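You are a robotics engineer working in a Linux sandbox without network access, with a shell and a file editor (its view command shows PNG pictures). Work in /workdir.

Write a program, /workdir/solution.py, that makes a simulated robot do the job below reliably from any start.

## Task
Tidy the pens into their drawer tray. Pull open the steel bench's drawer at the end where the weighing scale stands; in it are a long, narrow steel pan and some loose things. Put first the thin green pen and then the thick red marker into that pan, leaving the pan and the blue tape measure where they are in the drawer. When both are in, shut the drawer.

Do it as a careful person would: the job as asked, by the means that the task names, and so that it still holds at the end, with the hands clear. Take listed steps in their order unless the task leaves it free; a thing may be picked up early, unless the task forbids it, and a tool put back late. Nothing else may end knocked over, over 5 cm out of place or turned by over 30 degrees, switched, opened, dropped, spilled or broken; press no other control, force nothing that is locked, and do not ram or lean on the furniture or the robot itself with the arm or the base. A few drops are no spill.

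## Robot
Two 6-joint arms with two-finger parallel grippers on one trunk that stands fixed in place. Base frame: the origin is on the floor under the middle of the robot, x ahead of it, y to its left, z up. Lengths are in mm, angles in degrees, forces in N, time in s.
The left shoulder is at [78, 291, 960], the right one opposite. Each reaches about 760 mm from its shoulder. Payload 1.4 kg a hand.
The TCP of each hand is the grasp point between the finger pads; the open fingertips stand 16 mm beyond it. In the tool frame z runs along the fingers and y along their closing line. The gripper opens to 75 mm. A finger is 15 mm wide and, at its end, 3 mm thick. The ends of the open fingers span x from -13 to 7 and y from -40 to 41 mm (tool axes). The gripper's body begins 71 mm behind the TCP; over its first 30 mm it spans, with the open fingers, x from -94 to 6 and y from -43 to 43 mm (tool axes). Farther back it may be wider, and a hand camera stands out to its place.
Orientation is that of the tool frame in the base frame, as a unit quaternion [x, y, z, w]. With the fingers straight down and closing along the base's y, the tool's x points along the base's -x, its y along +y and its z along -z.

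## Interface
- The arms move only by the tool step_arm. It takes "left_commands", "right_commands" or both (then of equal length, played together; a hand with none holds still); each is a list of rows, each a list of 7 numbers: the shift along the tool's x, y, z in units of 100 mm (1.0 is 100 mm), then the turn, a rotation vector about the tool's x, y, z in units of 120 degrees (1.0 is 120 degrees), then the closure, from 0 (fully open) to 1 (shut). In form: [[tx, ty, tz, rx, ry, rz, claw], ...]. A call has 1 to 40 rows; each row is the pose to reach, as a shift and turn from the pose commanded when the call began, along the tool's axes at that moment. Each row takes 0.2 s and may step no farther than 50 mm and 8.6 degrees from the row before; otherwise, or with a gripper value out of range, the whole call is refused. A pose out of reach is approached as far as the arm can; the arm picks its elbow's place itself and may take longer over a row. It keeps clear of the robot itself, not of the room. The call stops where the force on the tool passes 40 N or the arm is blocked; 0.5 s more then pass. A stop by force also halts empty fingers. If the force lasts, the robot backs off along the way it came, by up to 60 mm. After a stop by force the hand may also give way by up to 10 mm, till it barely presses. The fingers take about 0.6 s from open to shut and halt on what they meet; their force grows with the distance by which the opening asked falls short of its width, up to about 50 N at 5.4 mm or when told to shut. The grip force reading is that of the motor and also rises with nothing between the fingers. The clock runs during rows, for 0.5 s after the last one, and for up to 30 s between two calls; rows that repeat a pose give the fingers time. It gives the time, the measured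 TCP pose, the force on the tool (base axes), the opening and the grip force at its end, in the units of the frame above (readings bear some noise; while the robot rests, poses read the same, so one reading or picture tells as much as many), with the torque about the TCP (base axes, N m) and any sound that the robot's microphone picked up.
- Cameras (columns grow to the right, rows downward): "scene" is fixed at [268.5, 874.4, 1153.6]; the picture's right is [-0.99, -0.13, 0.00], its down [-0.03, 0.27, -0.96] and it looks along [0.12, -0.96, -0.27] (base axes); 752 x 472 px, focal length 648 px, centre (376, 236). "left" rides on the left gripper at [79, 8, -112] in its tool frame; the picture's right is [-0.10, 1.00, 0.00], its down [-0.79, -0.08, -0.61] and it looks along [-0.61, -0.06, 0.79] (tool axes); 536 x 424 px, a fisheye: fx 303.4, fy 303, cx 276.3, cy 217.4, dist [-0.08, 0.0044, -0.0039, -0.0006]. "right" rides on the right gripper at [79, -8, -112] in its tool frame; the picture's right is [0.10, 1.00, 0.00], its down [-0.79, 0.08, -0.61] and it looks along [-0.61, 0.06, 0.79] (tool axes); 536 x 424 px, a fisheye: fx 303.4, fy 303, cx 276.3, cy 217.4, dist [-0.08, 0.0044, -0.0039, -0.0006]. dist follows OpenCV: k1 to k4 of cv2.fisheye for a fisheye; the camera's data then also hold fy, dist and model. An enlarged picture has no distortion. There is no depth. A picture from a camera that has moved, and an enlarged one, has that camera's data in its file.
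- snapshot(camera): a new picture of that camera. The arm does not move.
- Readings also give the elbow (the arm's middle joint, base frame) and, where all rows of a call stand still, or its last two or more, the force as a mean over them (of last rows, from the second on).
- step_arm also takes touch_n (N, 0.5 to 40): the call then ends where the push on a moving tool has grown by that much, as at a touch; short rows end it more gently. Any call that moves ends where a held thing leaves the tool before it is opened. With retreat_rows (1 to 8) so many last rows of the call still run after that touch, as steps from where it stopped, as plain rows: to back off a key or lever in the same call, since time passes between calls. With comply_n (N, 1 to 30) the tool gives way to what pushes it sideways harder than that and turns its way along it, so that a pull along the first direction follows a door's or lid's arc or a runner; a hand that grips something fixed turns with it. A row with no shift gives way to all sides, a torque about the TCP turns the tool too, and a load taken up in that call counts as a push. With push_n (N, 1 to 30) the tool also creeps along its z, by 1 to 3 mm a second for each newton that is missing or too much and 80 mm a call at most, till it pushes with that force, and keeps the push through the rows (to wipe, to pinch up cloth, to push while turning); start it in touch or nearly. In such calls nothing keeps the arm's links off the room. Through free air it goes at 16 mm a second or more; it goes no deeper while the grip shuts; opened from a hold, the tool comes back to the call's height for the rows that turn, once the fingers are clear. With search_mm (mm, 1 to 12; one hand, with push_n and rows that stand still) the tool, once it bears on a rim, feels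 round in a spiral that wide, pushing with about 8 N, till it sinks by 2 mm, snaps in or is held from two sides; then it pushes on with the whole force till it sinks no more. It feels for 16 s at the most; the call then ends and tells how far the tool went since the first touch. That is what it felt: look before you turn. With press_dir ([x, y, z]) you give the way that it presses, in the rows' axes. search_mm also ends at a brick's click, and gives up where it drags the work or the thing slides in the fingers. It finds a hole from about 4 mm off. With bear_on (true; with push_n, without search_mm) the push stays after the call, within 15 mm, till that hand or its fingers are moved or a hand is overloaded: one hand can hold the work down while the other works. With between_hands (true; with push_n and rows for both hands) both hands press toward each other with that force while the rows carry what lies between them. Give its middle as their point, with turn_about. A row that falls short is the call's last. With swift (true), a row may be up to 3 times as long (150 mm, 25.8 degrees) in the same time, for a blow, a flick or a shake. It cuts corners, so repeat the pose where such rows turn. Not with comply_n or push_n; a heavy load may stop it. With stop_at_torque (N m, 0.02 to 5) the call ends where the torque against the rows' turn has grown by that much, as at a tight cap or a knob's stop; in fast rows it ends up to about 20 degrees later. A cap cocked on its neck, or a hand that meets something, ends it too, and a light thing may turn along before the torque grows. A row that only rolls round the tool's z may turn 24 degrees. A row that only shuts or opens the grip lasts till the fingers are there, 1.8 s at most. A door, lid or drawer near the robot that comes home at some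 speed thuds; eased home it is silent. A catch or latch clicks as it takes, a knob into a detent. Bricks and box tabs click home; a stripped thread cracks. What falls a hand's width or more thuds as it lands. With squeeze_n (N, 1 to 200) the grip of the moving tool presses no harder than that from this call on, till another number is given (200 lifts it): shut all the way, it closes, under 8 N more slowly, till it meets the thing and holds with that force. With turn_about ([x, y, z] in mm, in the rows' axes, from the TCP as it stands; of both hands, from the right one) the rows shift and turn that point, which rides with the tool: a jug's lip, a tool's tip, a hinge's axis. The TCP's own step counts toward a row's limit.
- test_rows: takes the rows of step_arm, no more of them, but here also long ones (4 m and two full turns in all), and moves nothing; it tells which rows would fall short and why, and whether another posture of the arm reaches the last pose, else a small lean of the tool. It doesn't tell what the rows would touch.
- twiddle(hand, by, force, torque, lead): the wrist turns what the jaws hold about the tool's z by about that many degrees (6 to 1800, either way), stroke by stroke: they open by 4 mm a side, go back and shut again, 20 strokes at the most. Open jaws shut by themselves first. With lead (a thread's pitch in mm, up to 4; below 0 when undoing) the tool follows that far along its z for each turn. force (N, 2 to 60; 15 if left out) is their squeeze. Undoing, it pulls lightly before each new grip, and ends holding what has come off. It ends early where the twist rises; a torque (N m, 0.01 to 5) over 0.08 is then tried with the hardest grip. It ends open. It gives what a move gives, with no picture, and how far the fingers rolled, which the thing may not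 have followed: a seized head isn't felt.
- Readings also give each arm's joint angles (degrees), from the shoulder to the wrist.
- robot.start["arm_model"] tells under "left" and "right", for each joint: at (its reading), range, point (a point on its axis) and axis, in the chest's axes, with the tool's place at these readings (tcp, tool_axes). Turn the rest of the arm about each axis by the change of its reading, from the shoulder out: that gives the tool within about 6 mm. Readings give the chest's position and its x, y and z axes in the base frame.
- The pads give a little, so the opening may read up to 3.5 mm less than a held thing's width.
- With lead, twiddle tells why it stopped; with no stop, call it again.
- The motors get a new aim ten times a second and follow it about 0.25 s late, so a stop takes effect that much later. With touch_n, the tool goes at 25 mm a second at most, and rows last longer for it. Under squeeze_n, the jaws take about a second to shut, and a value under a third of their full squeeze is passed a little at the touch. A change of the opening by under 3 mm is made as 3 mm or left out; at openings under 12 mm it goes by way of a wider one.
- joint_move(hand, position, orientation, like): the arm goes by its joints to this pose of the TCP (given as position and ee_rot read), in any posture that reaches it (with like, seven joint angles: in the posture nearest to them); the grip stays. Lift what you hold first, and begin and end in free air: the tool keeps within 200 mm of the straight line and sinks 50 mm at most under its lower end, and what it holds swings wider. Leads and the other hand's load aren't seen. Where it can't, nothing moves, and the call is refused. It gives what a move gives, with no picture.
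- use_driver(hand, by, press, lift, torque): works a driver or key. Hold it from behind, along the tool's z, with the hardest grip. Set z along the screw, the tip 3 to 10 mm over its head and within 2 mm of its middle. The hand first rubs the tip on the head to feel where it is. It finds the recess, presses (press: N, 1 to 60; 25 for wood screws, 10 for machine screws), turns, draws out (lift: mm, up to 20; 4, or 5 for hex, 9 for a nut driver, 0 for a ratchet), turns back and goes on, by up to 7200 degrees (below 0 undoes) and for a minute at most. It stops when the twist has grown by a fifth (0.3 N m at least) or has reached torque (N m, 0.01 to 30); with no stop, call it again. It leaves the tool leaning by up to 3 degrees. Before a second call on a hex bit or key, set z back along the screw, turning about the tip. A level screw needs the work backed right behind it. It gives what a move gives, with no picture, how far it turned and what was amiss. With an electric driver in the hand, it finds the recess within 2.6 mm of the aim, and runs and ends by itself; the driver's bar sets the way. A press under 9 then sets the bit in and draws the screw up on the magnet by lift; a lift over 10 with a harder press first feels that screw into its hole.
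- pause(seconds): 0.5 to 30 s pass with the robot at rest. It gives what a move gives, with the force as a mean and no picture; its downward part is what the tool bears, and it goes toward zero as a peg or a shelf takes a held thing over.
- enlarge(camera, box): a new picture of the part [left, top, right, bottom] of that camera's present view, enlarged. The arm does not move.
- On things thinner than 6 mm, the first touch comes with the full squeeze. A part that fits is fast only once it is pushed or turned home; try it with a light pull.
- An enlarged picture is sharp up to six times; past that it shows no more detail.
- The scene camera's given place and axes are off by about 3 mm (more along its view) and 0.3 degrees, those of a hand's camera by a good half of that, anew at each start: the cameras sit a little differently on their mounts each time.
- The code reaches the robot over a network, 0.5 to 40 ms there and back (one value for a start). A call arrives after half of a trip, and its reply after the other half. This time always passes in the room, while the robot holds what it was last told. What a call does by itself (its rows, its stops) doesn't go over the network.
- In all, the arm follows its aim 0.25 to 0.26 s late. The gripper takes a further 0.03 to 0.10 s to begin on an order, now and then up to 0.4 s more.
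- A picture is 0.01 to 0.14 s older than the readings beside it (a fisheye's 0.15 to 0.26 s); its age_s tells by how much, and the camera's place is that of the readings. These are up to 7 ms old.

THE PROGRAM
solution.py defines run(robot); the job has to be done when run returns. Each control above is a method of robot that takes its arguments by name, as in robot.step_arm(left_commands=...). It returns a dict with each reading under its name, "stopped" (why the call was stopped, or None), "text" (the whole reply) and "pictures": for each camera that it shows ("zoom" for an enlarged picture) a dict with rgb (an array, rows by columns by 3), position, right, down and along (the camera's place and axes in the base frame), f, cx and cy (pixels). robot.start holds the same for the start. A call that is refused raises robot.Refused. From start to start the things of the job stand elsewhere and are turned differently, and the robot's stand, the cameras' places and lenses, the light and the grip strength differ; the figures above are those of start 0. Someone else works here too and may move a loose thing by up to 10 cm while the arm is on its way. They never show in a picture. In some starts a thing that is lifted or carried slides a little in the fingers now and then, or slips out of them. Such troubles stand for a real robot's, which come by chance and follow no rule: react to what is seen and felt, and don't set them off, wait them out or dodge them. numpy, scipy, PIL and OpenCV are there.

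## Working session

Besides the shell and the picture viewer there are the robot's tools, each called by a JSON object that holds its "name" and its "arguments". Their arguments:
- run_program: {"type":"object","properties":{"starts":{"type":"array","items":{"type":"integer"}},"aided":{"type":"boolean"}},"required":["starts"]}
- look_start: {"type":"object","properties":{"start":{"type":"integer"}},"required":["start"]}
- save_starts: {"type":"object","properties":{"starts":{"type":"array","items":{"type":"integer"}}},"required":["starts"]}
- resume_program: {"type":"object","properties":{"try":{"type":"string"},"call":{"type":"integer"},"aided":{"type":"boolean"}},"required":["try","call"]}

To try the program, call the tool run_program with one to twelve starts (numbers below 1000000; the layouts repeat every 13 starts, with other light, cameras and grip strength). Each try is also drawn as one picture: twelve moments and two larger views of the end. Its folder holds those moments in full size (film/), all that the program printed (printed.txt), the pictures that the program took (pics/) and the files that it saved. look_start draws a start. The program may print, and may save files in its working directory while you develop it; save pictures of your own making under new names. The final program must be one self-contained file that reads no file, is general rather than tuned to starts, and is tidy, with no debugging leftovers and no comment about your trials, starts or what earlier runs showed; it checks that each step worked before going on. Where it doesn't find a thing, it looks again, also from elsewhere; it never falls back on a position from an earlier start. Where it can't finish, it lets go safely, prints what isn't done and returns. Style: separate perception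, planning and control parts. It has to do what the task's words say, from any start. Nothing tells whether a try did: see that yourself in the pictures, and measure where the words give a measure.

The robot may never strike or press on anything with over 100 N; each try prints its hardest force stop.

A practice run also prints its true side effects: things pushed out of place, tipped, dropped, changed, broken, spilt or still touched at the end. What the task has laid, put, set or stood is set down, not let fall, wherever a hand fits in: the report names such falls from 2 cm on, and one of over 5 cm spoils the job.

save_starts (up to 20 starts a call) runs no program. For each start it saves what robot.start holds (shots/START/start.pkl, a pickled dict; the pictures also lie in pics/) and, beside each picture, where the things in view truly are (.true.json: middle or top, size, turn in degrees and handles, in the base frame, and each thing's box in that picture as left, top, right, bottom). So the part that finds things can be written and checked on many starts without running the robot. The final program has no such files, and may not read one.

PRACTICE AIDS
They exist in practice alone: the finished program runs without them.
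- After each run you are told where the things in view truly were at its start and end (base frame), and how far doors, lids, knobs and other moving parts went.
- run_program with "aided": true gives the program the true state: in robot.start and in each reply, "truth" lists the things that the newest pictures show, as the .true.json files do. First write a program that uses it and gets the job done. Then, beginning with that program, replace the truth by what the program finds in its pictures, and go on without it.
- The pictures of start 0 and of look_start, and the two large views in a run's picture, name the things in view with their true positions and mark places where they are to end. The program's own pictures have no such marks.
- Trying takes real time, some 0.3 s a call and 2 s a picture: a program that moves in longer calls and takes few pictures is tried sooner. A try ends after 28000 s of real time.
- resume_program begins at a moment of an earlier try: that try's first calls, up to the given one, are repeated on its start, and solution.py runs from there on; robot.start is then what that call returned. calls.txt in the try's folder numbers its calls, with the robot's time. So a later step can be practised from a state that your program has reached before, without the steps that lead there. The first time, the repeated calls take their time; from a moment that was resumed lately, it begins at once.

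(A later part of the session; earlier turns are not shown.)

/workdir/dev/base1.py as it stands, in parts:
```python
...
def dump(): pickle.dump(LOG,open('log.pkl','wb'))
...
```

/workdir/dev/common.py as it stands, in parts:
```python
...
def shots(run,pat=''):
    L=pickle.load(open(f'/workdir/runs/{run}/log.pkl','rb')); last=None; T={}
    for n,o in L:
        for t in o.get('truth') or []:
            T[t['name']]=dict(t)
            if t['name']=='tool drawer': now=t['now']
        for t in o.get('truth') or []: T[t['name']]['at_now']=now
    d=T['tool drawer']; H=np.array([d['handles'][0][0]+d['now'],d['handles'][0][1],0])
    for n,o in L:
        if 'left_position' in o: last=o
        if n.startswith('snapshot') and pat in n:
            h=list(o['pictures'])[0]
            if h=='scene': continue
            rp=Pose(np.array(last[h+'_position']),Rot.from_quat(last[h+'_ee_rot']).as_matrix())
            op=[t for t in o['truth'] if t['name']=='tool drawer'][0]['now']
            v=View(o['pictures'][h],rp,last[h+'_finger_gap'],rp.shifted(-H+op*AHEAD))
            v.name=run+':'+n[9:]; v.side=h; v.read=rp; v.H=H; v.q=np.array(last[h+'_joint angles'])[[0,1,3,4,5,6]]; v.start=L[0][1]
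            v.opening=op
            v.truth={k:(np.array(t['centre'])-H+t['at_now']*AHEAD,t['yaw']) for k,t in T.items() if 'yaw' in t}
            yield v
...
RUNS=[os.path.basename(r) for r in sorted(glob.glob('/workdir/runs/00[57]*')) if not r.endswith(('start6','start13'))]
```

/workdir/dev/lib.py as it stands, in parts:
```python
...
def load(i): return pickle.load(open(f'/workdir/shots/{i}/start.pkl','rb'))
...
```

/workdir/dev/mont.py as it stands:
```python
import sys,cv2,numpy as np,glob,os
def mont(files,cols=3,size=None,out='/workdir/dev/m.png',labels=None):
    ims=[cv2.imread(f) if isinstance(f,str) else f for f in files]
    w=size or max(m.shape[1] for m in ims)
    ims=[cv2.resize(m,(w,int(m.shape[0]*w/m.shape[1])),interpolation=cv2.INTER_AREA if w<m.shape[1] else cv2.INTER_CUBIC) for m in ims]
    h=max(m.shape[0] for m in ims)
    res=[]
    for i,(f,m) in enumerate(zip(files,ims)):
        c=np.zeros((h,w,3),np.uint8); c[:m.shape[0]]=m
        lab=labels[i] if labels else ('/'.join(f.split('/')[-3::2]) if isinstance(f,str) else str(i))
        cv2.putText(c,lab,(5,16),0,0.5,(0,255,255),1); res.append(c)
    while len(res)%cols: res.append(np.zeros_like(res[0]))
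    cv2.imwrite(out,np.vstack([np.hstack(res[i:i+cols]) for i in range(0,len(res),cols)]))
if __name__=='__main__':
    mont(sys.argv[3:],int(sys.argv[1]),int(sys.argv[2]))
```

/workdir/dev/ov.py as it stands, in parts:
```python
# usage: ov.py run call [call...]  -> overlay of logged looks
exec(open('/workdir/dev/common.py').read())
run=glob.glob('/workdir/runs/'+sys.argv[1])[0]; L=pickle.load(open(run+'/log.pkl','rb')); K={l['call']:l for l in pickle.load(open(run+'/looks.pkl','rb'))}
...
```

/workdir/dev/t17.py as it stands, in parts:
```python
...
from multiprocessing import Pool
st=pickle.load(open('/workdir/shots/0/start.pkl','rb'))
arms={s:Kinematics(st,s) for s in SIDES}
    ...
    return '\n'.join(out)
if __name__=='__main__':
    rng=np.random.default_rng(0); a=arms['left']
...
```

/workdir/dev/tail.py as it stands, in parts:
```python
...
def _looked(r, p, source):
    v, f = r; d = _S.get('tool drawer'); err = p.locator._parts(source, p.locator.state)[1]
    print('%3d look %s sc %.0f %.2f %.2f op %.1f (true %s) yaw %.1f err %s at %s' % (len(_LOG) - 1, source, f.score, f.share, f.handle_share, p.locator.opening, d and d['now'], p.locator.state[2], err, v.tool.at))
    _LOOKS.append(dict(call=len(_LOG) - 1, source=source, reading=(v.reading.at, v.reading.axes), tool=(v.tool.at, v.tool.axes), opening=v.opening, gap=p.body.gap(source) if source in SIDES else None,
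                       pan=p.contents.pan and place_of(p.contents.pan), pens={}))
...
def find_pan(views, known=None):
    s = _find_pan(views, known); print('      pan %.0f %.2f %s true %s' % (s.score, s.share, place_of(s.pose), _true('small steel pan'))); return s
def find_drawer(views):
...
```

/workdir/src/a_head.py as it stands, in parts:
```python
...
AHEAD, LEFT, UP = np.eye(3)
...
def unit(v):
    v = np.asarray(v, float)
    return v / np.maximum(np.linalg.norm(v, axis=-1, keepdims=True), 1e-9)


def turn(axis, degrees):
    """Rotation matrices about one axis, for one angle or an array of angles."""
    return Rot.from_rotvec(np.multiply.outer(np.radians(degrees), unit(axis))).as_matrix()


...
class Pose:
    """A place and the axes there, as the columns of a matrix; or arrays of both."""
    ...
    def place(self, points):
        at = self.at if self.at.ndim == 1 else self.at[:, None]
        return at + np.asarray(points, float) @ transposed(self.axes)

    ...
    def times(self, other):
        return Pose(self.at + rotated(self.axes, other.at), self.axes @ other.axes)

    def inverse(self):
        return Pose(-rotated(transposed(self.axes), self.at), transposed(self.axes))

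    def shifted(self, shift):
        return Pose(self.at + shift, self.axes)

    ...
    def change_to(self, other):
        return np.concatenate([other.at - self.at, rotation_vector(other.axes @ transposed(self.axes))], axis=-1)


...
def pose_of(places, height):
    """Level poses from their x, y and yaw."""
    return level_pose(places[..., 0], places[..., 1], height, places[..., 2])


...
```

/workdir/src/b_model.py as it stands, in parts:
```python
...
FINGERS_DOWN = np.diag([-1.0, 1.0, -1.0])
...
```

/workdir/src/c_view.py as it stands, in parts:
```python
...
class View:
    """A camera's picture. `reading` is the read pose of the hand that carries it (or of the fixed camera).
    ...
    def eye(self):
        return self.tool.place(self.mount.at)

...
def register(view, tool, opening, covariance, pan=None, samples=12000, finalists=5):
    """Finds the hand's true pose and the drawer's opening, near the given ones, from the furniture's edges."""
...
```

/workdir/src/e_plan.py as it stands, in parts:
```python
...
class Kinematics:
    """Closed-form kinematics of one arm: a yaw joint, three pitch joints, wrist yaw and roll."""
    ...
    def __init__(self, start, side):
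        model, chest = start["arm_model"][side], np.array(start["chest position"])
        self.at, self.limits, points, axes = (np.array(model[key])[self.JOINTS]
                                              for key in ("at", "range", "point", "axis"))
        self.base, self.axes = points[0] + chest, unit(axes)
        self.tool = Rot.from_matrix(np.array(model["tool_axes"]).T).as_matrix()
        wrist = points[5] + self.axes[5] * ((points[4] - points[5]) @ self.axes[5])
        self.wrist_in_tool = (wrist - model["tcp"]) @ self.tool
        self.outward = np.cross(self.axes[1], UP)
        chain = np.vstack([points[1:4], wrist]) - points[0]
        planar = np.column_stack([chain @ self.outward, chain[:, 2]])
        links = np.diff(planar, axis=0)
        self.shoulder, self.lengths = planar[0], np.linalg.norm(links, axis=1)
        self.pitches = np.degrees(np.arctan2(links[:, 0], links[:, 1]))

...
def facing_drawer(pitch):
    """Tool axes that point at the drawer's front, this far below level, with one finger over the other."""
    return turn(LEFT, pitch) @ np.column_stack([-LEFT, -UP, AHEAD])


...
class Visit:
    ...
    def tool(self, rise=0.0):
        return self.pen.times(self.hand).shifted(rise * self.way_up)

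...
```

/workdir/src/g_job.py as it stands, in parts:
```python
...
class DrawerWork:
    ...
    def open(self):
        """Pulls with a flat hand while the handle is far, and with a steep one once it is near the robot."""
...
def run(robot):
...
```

View /workdir/dev/m.png

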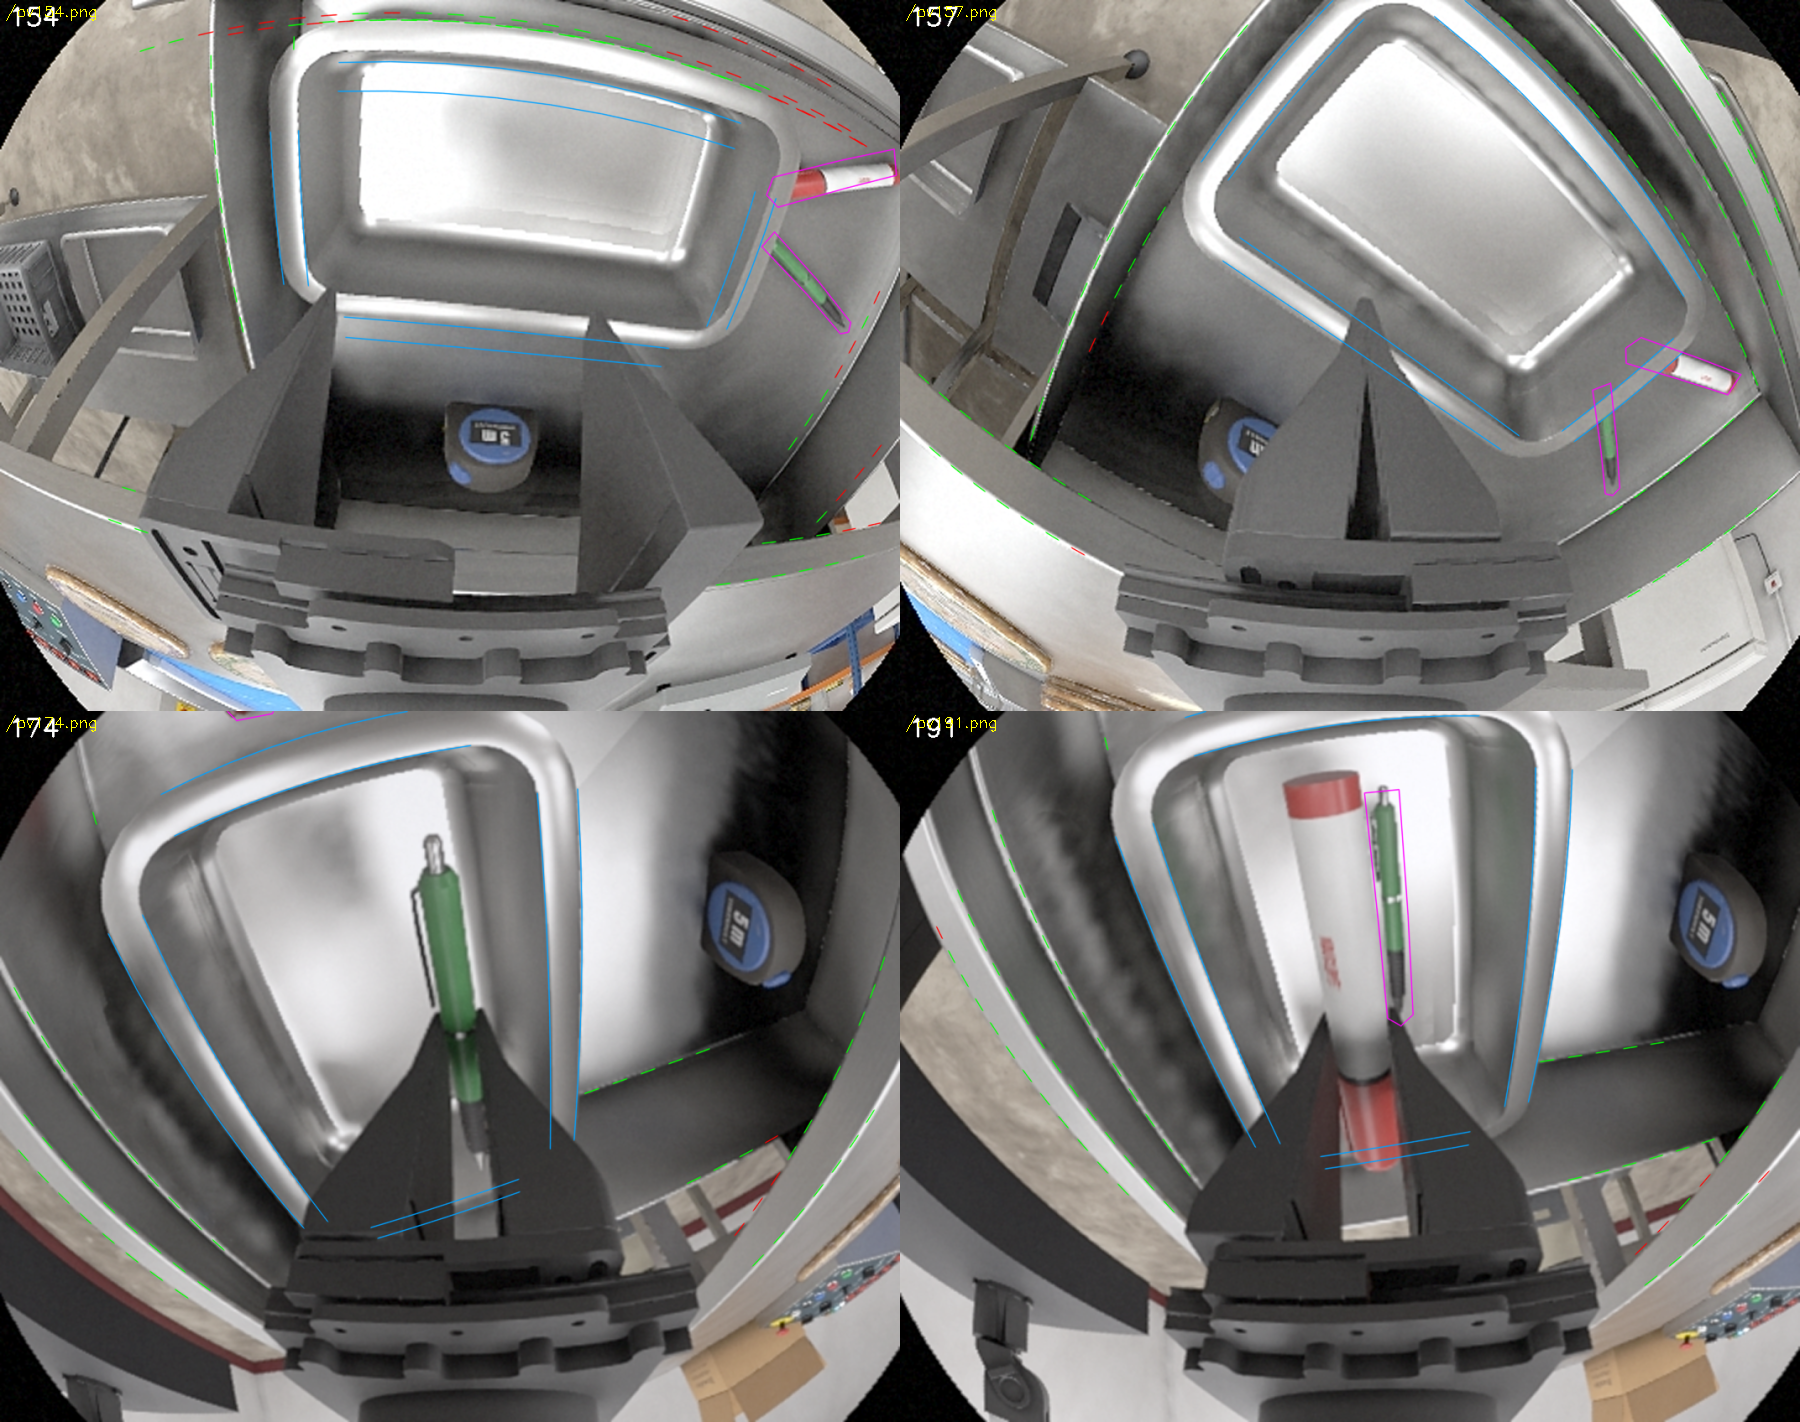

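```bash
cd /workdir && python - <<'E'
import re
s=open('dev/common.py').read()
s=s.replace("v=View(o['pictures'][h],rp,last[h+'_finger_gap'],rp.shifted(-H+op*AHEAD))","v=View(h,o['pictures'][h],rp,last[h+'_finger_gap']); v.tool=rp.shifted(-H+op*AHEAD); v.force=np.array(last[h+'_wrist_force'])")
open('dev/common.py','w').write(s)
E
cat > dev/t19.py <<'E'
exec(open('/workdir/dev/common.py').read())
from multiprocessing import Pool
def job(run):
    out=[]
    vs=list(shots(run))
    if run.startswith('008'): vs=vs[:8]+vs[-16:]
    for v in vs:
        pan=pose_of(np.r_[v.truth['small steel pan'][0][:2],v.truth['small steel pan'][1]],0) if 'small steel pan' in v.truth and v.opening>100 else None
        cov=np.diag(np.r_[7,7,7,3,3,3,.3]**2)
        f=register(v,v.tool,v.opening,cov,pan,samples=30000,finalists=8)
        out.append(dict(run=run,name=v.name,side=v.side,q=v.q,read=(v.read.at,v.read.axes),e=v.tool.change_to(f.tool),info=f.information,score=f.score,share=f.share,op=v.opening,force=v.force))
    return out
if __name__=='__main__':
    with Pool(2) as p: R=sum(p.map(job,RUNS+['008_start0'],1),[])
    pickle.dump(R,open('/workdir/dev/errs.pkl','wb'))
    for r in R: print(r['name'],r['side'][0],'%.0f %.2f'%(r['score'],r['share']),r['e'],r['q'].round())
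E
time python dev/t19.py > /tmp/t19.txt; wc -l /tmp/t19.txt; head -70 /tmp/t19.txt
```

```text
192 /tmp/t19.txt
005_start1:view0 r 21 0.60 [-5.2 -2.4 -0.5 -1.1 -0.7 -3.1] [ 45.  16. 124.  -0. 122. -57.]
005_start1:view1 r 24 0.62 [-4.3 -0.1 -1.2 -1.1 -0.1 -1.7] [ 39.  29. 109.  -2. 119. -63.]
005_start1:view2 r 49 0.75 [-2.8  0.3 -2.2 -1.1  0.8 -2.8] [ 34.  48.  92.  -5. 115. -67.]
005_start1:view3 r 44 0.78 [ 0.4  8.5 -4.9 -1.1  0.8 -1.9] [ 31.  60.  78.  -4. 113. -69.]
005_start1:view4 r 36 0.59 [ 4.3  0.3 -2.8 -2.2 -1.5 -1.2] [ 45.  33. 111.  21. 107. -46.]
005_start1:view5 r 33 0.64 [ 8.7 -3.7 -0.5  0.1  0.8  2.7] [ 66.  22. 130.  20. 115. -26.]
005_start1:lookleft0 l 43 0.82 [ 1.8  3.7  1.2 -1.1  1.3  1.2] [ 33.  31.  54.  84.  80. -46.]
005_start1:lookleft1 l 58 0.76 [ 1.2 -0.2  4.4 -1.   2.1  0.4] [32. 36. 54. 84. 89. -4.]
005_start1:lookleft2 l 47 0.62 [-0.3 -2.2  5.6 -1.2  1.   0.4] [31. 40. 55. 85. 90. 31.]
005_start1:lookleft3 l 45 0.82 [ 1.3 -0.7  3.4 -0.8  1.4  0.7] [29. 38. 64. 78. 81. 99.]
005_start1:lookright0 r 47 0.76 [ 0.4 -1.9 -1.7 -2.6  0.6 -0.9] [ 19.  20.  69.  82.  77. -59.]
005_start1:lookright1 r 59 0.71 [ 4.9  1.7  1.3 -2.7  0.8 -0.6] [ 19.  25.  70.  81.  88. -17.]
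005_start1:lookright2 r 55 0.69 [ 3.4  3.3 -1.1 -3.  -0.3 -0.4] [19. 29. 71. 80. 90. 19.]
005_start1:lookright3 r 43 0.81 [ 3.1 -1.9 -7.4 -3.8  0.7  0.5] [16. 28. 79. 75. 81. 86.]
005_start2:view0 r 19 0.68 [-11.2  -1.2 -21.1  -2.5   1.5  -0.7] [ 45.  16. 124.   0. 123. -57.]
005_start2:view1 r 23 0.62 [ -3.5  -7.1 -16.5  -2.4   3.1  -0.5] [ 35.  38.  96.   2. 117. -66.]
005_start2:view2 r 42 0.77 [  9.4  -0.9 -19.   -2.5   6.1  -0.9] [ 30.  56.  77.   1. 113. -69.]
005_start2:view3 r 32 0.74 [  3.   -3.1 -20.   -1.1   5.5   0.4] [ 28.  71.  56.   6. 111. -71.]
005_start2:view4 r 26 0.62 [  5.2 -12.5  -9.   -1.8   5.1   0.8] [ 40.  37. 103.  22. 104. -53.]
005_start2:view5 r 26 0.61 [ 12.2 -18.6  -7.7  -3.4   3.1  -0.2] [ 58.  21. 130.  14. 111. -34.]
005_start2:lookleft0 l 36 0.80 [-1.2  2.7 -3.2  0.5  2.2  3.4] [ 30.  41.  46.  82.  79. -49.]
005_start2:lookleft1 l 63 0.82 [1.3 0.9 0.9 0.7 2.3 2.5] [29. 49. 41. 84. 89. -7.]
005_start2:lookleft2 l 65 0.80 [ 1.2 -3.6  5.1  1.   1.2  2.5] [28. 55. 41. 85. 90. 28.]
005_start2:lookleft3 l 42 0.80 [ 4.2  2.2 -2.3  1.3  2.4  2.2] [26. 52. 44. 84. 81. 96.]
005_start2:lookright0 r 41 0.76 [ -0.7 -10.7  -2.3  -0.8   5.   -0.5] [ 17.  31.  56.  83.  77. -61.]
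005_start2:lookright1 r 61 0.78 [-0.8 -8.   0.6 -0.5  5.5  0. ] [ 17.  38.  54.  83.  88. -19.]
005_start2:lookright2 r 77 0.77 [-0.4 -2.2  4.8 -0.9  4.6 -0.3] [17. 42. 54. 83. 90. 16.]
005_start2:lookright3 r 41 0.84 [ 0.5 -2.3 -2.8 -1.4  3.9  0.2] [14. 41. 58. 83. 81. 85.]
007_start10:view0 r 17 0.58 [-9.7 -4.  -5.9 -3.  -0.2 -0.5] [ 45.  16. 123.   0. 123. -57.]
007_start10:view1 r 24 0.60 [-8.5 -0.4 -4.6 -3.2  0.7  0.5] [ 29.  32. 106.  -4. 113. -71.]
007_start10:view2 r 48 0.77 [ 3.   0.6 -8.1 -2.7  2.7  0.8] [ 25.  51.  87.  -6. 109. -74.]
007_start10:view3 r 37 0.74 [ 1.6  6.2 -9.  -2.8  1.9  0.6] [ 22.  64.  71.  -2. 106. -75.]
007_start10:view4 r 44 0.72 [ 6.2  0.1 -4.6 -1.9  0.5  2.3] [ 32.  35. 106.  22. 101. -60.]
007_start10:view5 r 41 0.71 [ 6.1 -2.3 -3.1 -1.6  1.5  2.5] [ 44.  21. 131.  13. 105. -48.]
007_start10:lookleft0 l 34 0.66 [-1.8  6.  -1.7 -3.5  0.5  5.6] [ 18.  43.  49.  88.  90. -32.]
007_start10:lookleft1 l 77 0.78 [ 0.8  3.6  1.6 -2.   0.5  4.9] [30. 65. 27. 88. 90. -6.]
007_start10:lookleft2 l 63 0.76 [-0.4  0.6 -6.2 -1.6  0.2  3.8] [30. 66. 26. 88. 90. 30.]
007_start10:lookleft3 l 68 0.74 [-0.1  1.  -2.1 -2.   3.   4.8] [30. 67. 26. 88. 88. 44.]
007_start10:lookright0 r 47 0.83 [-2.1 -3.6 -2.1 -1.7  1.   1.2] [ 11.  50.  44.  84.  90. -68.]
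007_start10:lookright1 r 59 0.71 [-1.3 -0.7 -2.7 -1.3  1.5  3.1] [ 10.  55.  40.  85.  90. -26.]
007_start10:lookright2 r 66 0.81 [-2.1 -1.4 -5.3 -0.9  1.8  2.9] [ 9. 55. 40. 86. 90.  9.]
007_start10:lookright3 r 55 0.88 [ 0.4  1.3 -5.7 -1.2  1.   2.8] [ 7. 54. 44. 85. 81. 77.]
007_start11:view0 r 16 0.56 [-6.  -2.8 10.2  0.9  0.2 -0.2] [ 45.  16. 124.   0. 123. -57.]
007_start11:view1 r 22 0.62 [-5.1 -1.8 10.1  1.3  0.3  0. ] [ 35.  37.  97.   1. 116. -66.]
007_start11:view2 r 37 0.71 [-2.6  7.4  3.8  0.1  0.6 -0.9] [ 30.  56.  78.   1. 113. -70.]
007_start11:view3 r 36 0.67 [-2.2  5.1  1.1  0.3  0.2 -0.2] [ 27.  70.  57.   6. 111. -71.]
007_start11:view4 r 35 0.60 [-0.5  0.4  4.4  1.  -0.2  0.2] [ 37.  43.  94.  27. 102. -55.]
007_start11:view5 r 31 0.59 [-0.7 -1.5  3.6  1.5  0.1  0.5] [ 51.  28. 121.  18. 106. -40.]
007_start11:lookleft0 l 42 0.75 [-0.1 13.1 -4.4  0.   5.2 -1.5] [ 17.  43.  49.  82.  90. -36.]
007_start11:lookleft1 l 61 0.78 [-2.3 13.4 -5.4  0.8  5.1 -1.5] [ 18.  47.  45.  82.  90. -31.]
007_start11:lookleft2 l 57 0.80 [-3.4 13.6 -3.6  1.2  5.4 -1.6] [ 20.  50.  43.  82.  90. -18.]
007_start11:lookleft3 l 75 0.86 [-7.4  8.7  2.3  1.9  5.6 -1.4] [22. 55. 39. 82. 86. 31.]
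007_start11:lookright0 r 56 0.82 [-5.2 -3.3  2.1 -0.  -2.5 -0.7] [ 17.  51.  43.  85.  89. -62.]
007_start11:lookright1 r 66 0.76 [-1.1 -1.3  3.   0.2 -1.  -0. ] [ 15.  54.  41.  85.  90. -21.]
007_start11:lookright2 r 72 0.85 [-1.1 -0.   3.9  0.2 -1.1  0.2] [15. 55. 41. 85. 90. 16.]
007_start11:lookright3 r 53 0.84 [-0.8 -0.   3.3  0.  -1.3  0. ] [14. 53. 45. 84. 80. 84.]
007_start12:view0 r 21 0.73 [-15.6  -2.   -4.9  -2.4  -2.1   1.8] [ 45.  16. 124.   0. 123. -57.]
007_start12:view1 r 24 0.63 [-9.1  1.5  3.4 -2.5 -0.9  2.7] [ 38.  30. 109.  -2. 119. -64.]
007_start12:view2 r 39 0.74 [-0.2  7.6 -0.9 -2.9  0.4  2.7] [ 33.  48.  92.  -5. 115. -67.]
007_start12:view3 r 33 0.67 [-1.8  3.6 -1.7 -2.7 -1.2  2.4] [ 30.  59.  79.  -5. 112. -69.]
007_start12:view4 r 45 0.72 [ 2.8  4.3 -1.6  0.3 -0.8  4.1] [ 41.  36. 106.  23. 104. -51.]
007_start12:view5 r 34 0.68 [ 1.1  4.1 -5.5 -0.1 -0.   3.8] [ 57.  22. 130.  17. 107. -34.]
007_start12:lookleft0 l 69 0.88 [-0.3  5.6 -1.7 -0.1 -0.8  1.4] [ 31.  47.  50.  83.  90. -48.]
007_start12:lookleft1 l 71 0.82 [ 1.1 -2.  -0.4 -0.2  0.3 -1.8] [29. 53. 41. 86. 90. -7.]
007_start12:lookleft2 l 69 0.89 [-0.6 -2.3 -2.2 -0.   0.  -0.6] [29. 51. 46. 84. 90. 29.]
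007_start12:lookleft3 l 53 0.81 [-1.2 -3.9 -2.5  0.3 -0.3 -1.2] [27. 47. 48. 84. 80. 97.]
007_start12:lookright0 r 62 0.88 [ 3.5 -0.9 -1.6  0.8 -0.2  2.9] [ 19.  36.  57.  85.  90. -60.]
007_start12:lookright1 r 69 0.78 [ 2.4  1.9 -1.8  0.7 -0.1  4.7] [ 17.  39.  56.  85.  90. -19.]
007_start12:lookright2 r 70 0.79 [ 0.3  2.3 -1.9  0.7 -0.5  4.7] [17. 39. 58. 84. 90. 17.]
007_start12:lookright3 r 56 0.87 [-2.6  4.8 -1.6  0.4 -1.2  4.9] [15. 36. 65. 80. 80. 85.]
real	1m25.177s
user	2m16.882s
sys	0m15.503s
```

```bash
cd /workdir && cat > dev/t20.py <<'E'
exec(open('/workdir/dev/common.py').read())
from scipy.optimize import minimize
R=[r for r in pickle.load(open('dev/errs.pkl','rb')) if r['share']>.55 and r['score']>22]
st=pickle.load(open('shots/0/start.pkl','rb'))
def jac(side,q,at):
    m=st['arm_model'][side]; J=[0,1,3,4,5,6]
    a0,pts,ax=(np.array(m[k])[J] for k in('at','point','axis')); pts=pts+st['chest position']
    P=Pose(np.zeros(3),np.eye(3)); cols=[]
    for p,a,d in zip(pts,unit(ax),q-a0):
        A=P.axes@a; C=P.place(p); cols.append(np.r_[np.cross(A,at-C)*np.pi/180,A])
        T=turn(a,d); P=P.times(Pose(p-T@p,T))
    return np.array(cols).T
G={}
for r in R:
    r['J']=jac(r['side'],r['q'],r['read'][0]); A=r['read'][1]
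    r['C']=np.block([[A,np.zeros((3,3))],[np.zeros((3,3)),A]])
    r['N']=np.linalg.inv(r['info'][:6,:6]+np.diag(1/np.r_[30,30,30,10,10,10]**2))
    G.setdefault((r['run'],r['side']),[]).append(r)
def nll(p,use,show=False):
    p=np.exp(p); lb=np.r_[[p[0]]*3,[p[1]]*3]*use[0]; lj=p[2:8]*use[1]; pb=np.r_[[p[8]]*3,[p[9]]*3]*use[2]; pj=p[10:16]*use[3]; ns=p[16]; ell=p[17]; mt=np.r_[[p[18]]*3,[.2]*3]*use[4]
    tot=0; n=0; res=[]
    for g in G.values():
        Pz=[Pose(*r['read']) for r in g]
        d=np.r_[0,np.cumsum([np.linalg.norm(a.change_to(b)[:3])/200+np.linalg.norm(a.change_to(b)[3:])/50 for a,b in zip(Pz,Pz[1:])])] if 'd' not in g[0] else g[0]['d']; g[0]['d']=d
        K=np.kron(np.exp(-np.abs(d[:,None]-d)/ell),np.ones((6,6)))
        J=np.vstack([r['J'] for r in g]); I=np.vstack([np.eye(6)]*len(g)); C=np.vstack([r['C'] for r in g])
        S=(I*lb**2)@I.T+(J*lj**2)@J.T+K*((I*pb**2)@I.T+(J*pj**2)@J.T)+(C*mt**2)@C.T
        for i,r in enumerate(g): S[6*i:6*i+6,6*i:6*i+6]+=r['N']*ns**2
        e=np.concatenate([r['e'] for r in g]); L=np.linalg.cholesky(S); w=np.linalg.solve(L,e)
        tot+=np.log(np.diag(L)).sum()+ 3.5*np.log1p(w**2/6).sum(); n+=len(g)
        for i in range(1,len(g)): res.append(e[6*i:6*i+6]-L[6*i:6*i+6,:6*i]@w[:6*i])
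    if show: print('   pred rms',np.sqrt(np.mean(np.square(res),axis=0)))
    return tot/n
p0=np.log(np.r_[4,2,.5,.5,.5,1.5,1.5,1.5,3,1,.3,.3,.3,.6,.6,.6,1,1,1.7])
np.set_printoptions(precision=2)
for use in ([1,0,1,0,0],[0,1,1,0,1],[1,1,1,0,1],[0,1,0,1,1],[1,1,1,1,1]):
    o=minimize(nll,p0,args=(use,),method='L-BFGS-B',bounds=[(-4,3)]*19,options=dict(maxiter=40)); p=np.exp(o.x)
    print(use,'%.2f'%o.fun,'lb',p[:2],'lj',p[2:8],'pb',p[8:10],'pj',p[10:16],'noise,ell,mount',p[16:]); nll(o.x,use,True)
E
time python dev/t20.py
```

```text
[1, 0, 1, 0, 0] 6.73 lb [1.35 1.85] lj [0.5 0.5 0.5 1.5 1.5 1.5] pb [4.22 0.88] pj [0.3 0.3 0.3 0.6 0.6 0.6] noise,ell,mount [0.51 3.25 1.7 ]
   pred rms [4.07 3.99 3.23 0.88 1.   0.97]
[0, 1, 1, 0, 1] 5.90 lb [4. 2.] lj [0.38 0.35 0.05 2.03 1.02 1.67] pb [5.04 0.76] pj [0.3 0.3 0.3 0.6 0.6 0.6] noise,ell,mount [0.66 9.92 0.12]
   pred rms [3.73 3.55 2.83 0.52 0.94 0.89]
[1, 1, 1, 0, 1] 5.63 lb [5.8  0.02] lj [0.45 0.14 0.02 2.28 1.19 1.78] pb [1.87 0.4 ] pj [0.3 0.3 0.3 0.6 0.6 0.6] noise,ell,mount [0.61 1.03 0.79]
   pred rms [3.45 3.54 2.64 0.49 0.91 0.85]
[0, 1, 0, 1, 1] 6.67 lb [4. 2.] lj [0.62 1.75 2.45 2.7  1.17 2.09] pb [3. 1.] pj [0.4  0.25 0.11 0.39 0.08 0.46] noise,ell,mount [0.99 1.9  1.32]
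   pred rms [4.19 5.06 3.56 0.57 1.01 0.86]
[1, 1, 1, 1, 1] 5.49 lb [5.82 0.24] lj [0.34 0.03 0.08 2.28 1.17 1.8 ] pb [1.38 0.15] pj [0.25 0.13 0.02 0.21 0.02 0.37] noise,ell,mount [0.68 1.21 0.79]
   pred rms [3.39 3.54 2.69 0.48 0.89 0.86]
real	0m12.920s
user	0m12.468s
sys	0m0.054s
```

```bash
cd /workdir && cat > dev/t21.py <<'E'
src=open('/workdir/dev/t20.py').read().split('def nll')[0]; exec(src)
def cr(a): return np.array([[0,-a[2],a[1]],[a[2],0,-a[0]],[-a[1],a[0],0]])
def nll(p,mode,show=False):
    lev=p[-3:]; p=np.exp(p[:-3]); lb=np.r_[[p[0]]*3,0,0,p[1]]; lj=p[2:5]; pb=np.r_[[p[5]]*3,[p[6]]*3]; pj=p[7:10]; ns=p[10]; ell=p[11]; mt=np.r_[[p[12]]*3,[.2]*3]
    if mode=='tcp': lev=lev*0
    if mode in('joint','simple'): lev=lev*0+1
    if mode=='simple': pj=pj*0; mt=mt*0; lb[5]=0
    tot=0; n=0; res=[]
    for g in G.values():
        Pz=[Pose(*r['read']) for r in g]
        d=np.r_[0,np.cumsum([np.linalg.norm(a.change_to(b)[:3])/200+np.linalg.norm(a.change_to(b)[3:])/50 for a,b in zip(Pz,Pz[1:])])] if 'd' not in g[0] else g[0]['d']; g[0]['d']=d
        K=np.kron(np.exp(-np.abs(d[:,None]-d)/ell),np.ones((6,6)))
        J=np.vstack([np.vstack([r['J'][:3,3:]*lev,r['J'][3:,3:]]) for r in g]); I=np.vstack([np.eye(6)]*len(g)); C=np.vstack([r['C'] for r in g])
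        S=(I*lb**2)@I.T+(J*lj**2)@J.T+K*((I*pb**2)@I.T+(J*pj**2)@J.T)+(C*mt**2)@C.T
        for i,r in enumerate(g): S[6*i:6*i+6,6*i:6*i+6]+=r['N']*ns**2
        e=np.concatenate([r['e'] for r in g]); L=np.linalg.cholesky(S); w=np.linalg.solve(L,e)
        tot+=np.log(np.diag(L)).sum()+ 3.5*np.log1p(w**2/6).sum(); n+=len(g)
        for i in range(1,len(g)): res.append(e[6*i:6*i+6]-L[6*i:6*i+6,:6*i]@w[:6*i])
    if show: print('   pred rms',np.sqrt(np.mean(np.square(res),axis=0)))
    return tot/n
p0=np.r_[np.log([4,.4,2,1.2,1.8,2,.4,.2,.2,.2,.6,1,1]),.5,.5,.5]
np.set_printoptions(precision=2)
for mode in ('tcp','joint','simple','free'):
    o=minimize(nll,p0,args=(mode,),method='L-BFGS-B',bounds=[(-4,3)]*16,options=dict(maxiter=60)); p=np.exp(o.x)
    print(mode,'%.2f'%o.fun,'lb',p[:2],'lj',p[2:5],'pb',p[5:7],'pj',p[7:10],'noise,ell,mount',p[10:13],'lev',o.x[-3:]); nll(o.x,mode,True)
E
time python dev/t21.py
```

```text
tcp 5.99 lb [2.26 0.02] lj [2.57 1.26 1.89] pb [3.48 0.13] pj [0.45 0.02 0.61] noise,ell,mount [0.62 2.11 0.5 ] lev [0.5 0.5 0.5]
   pred rms [3.92 3.91 3.28 0.47 0.87 0.88]
joint 5.63 lb [5.91 0.12] lj [2.29 1.15 1.85] pb [1.98 0.29] pj [0.13 0.02 0.39] noise,ell,mount [0.63 1.13 0.97] lev [0.5 0.5 0.5]
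   pred rms [3.47 3.55 2.66 0.49 0.9  0.85]
simple 5.66 lb [5.85 0.4 ] lj [2.29 1.14 1.86] pb [2.13 0.41] pj [0.2 0.2 0.2] noise,ell,mount [0.6  1.21 1.  ] lev [0.5 0.5 0.5]
   pred rms [3.5  3.59 2.63 0.49 0.91 0.85]
free 5.61 lb [5.61 0.1 ] lj [2.32 1.15 1.89] pb [2.05 0.26] pj [0.19 0.06 0.44] noise,ell,mount [0.64 1.24 0.64] lev [0.93 0.93 0.45]
   pred rms [3.51 3.57 2.65 0.48 0.9  0.86]
real	0m13.515s
user	0m13.125s
sys	0m0.048s
```

```bash
cd /workdir && cat > dev/t18.py <<'E'
exec(open('/workdir/dev/common.py').read())
np.set_printoptions(precision=0)
st=pickle.load(open('shots/0/start.pkl','rb'))
K=Kinematics(st,'right'); print(K.shoulder,K.base)
for name,A0 in (('down',FINGERS_DOWN),('side',facing_drawer(90)),('back',turn(UP,180)@FINGERS_DOWN)):
  for y in (-150,-250):
    print(name,'y',y)
    for x in (220,260,300,380,460,500,530):
        ps=np.arange(-30,41,1.)
        axes=turn(LEFT,ps)@A0
        P=Pose(np.array([x,y,820.])-16*axes[...,2],axes)
        j,sp=K.inverse(P)
        ok=ps[sp>4]
        print('  tip x',x, (float(ok.min()),float(ok.max())) if len(ok) else None, j[30])
E
python dev/t18.py
```

```text
[20. 41.] [  60. -300.  919.]
down y -150
  tip x 220 (-30.0, 40.0) [ 36.   6. 133.  41.  90.  36.]
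  tip x 260 (-30.0, 40.0) [ 32.  13. 125.  42.  90.  32.]
  tip x 300 (-30.0, 37.0) [ 28.  19. 116.  44.  90.  28.]
  tip x 380 (-30.0, 23.0) [22. 33. 95. 52. 90. 22.]
  tip x 460 (-30.0, 10.0) [19. 50. 66. 64. 90. 19.]
  tip x 500 (-30.0, 1.0) [17. 63. 42. 75. 90. 17.]
  tip x 530 (-30.0, -5.0) [16. 77. 14. 89. 90. 16.]
down y -250
  tip x 220 (-30.0, 40.0) [ 14.  -3. 143.  40.  90.  14.]
  tip x 260 (-30.0, 40.0) [ 12.   5. 134.  41.  90.  12.]
  tip x 300 (-30.0, 40.0) [ 10.  13. 125.  42.  90.  10.]
  tip x 380 (-30.0, 26.0) [  8.  28. 103.  49.  90.   8.]
  tip x 460 (-30.0, 13.0) [ 6. 45. 76. 60. 90.  6.]
  tip x 500 (-30.0, 6.0) [ 6. 55. 56. 68. 90.  6.]
  tip x 530 (-30.0, -1.0) [ 6. 68. 32. 80. 90.  6.]
side y -150
  tip x 220 (-30.0, 40.0) [ 50.   6. 134.  41.  90. -40.]
  tip x 260 (-30.0, 40.0) [ 44.  11. 127.  42.  90. -46.]
  tip x 300 (-30.0, 37.0) [ 39.  17. 120.  43.  90. -51.]
  tip x 380 (-30.0, 25.0) [ 31.  29. 101.  49.  90. -59.]
  tip x 460 (-30.0, 13.0) [ 26.  44.  77.  59.  90. -64.]
  tip x 500 (-30.0, 7.0) [ 24.  53.  60.  67.  90. -66.]
  tip x 530 (-30.0, 1.0) [ 22.  63.  41.  76.  90. -68.]
side y -250
  tip x 220 (-30.0, 40.0) [ 30.  -9. 148.  41.  90. -60.]
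  tip x 260 (-30.0, 40.0) [ 25.  -1. 140.  40.  90. -65.]
  tip x 300 (-30.0, 40.0) [ 21.   7. 132.  41.  90. -69.]
  tip x 380 (-30.0, 29.0) [ 16.  22. 113.  45.  90. -74.]
  tip x 460 (-30.0, 17.0) [ 13.  37.  89.  54.  90. -77.]
  tip x 500 (-30.0, 12.0) [ 12.  45.  75.  60.  90. -78.]
  tip x 530 (-30.0, 7.0) [ 11.  53.  61.  66.  90. -79.]
back y -150
  tip x 220 (-30.0, -18.0) [  52.   -8.  147.   41.   90. -128.]
  tip x 260 None [  44.   -2.  141.   40.   90. -136.]
  tip x 300 None [  37.    5.  135.   41.   90. -143.]
  tip x 380 None [  28.   18.  118.   44.   90. -152.]
  tip x 460 None [  23.   32.   98.   51.   90. -157.]
  tip x 500 None [  21.   39.   85.   56.   90. -159.]
  tip x 530 None [  19.   46.   74.   60.   90. -161.]
back y -250
  tip x 220 None [  23.  -26.  158.   47.   90. -157.]
  tip x 260 None [  18.  -15.  152.   43.   90. -162.]
  tip x 300 None [  14.   -5.  144.   41.   90. -166.]
  tip x 380 None [  10.   11.  127.   42.   90. -170.]
  tip x 460 None [   8.   26.  106.   48.   90. -172.]
  tip x 500 None [   7.   34.   93.   52.   90. -173.]
  tip x 530 None [   7.   40.   83.   57.   90. -173.]
```

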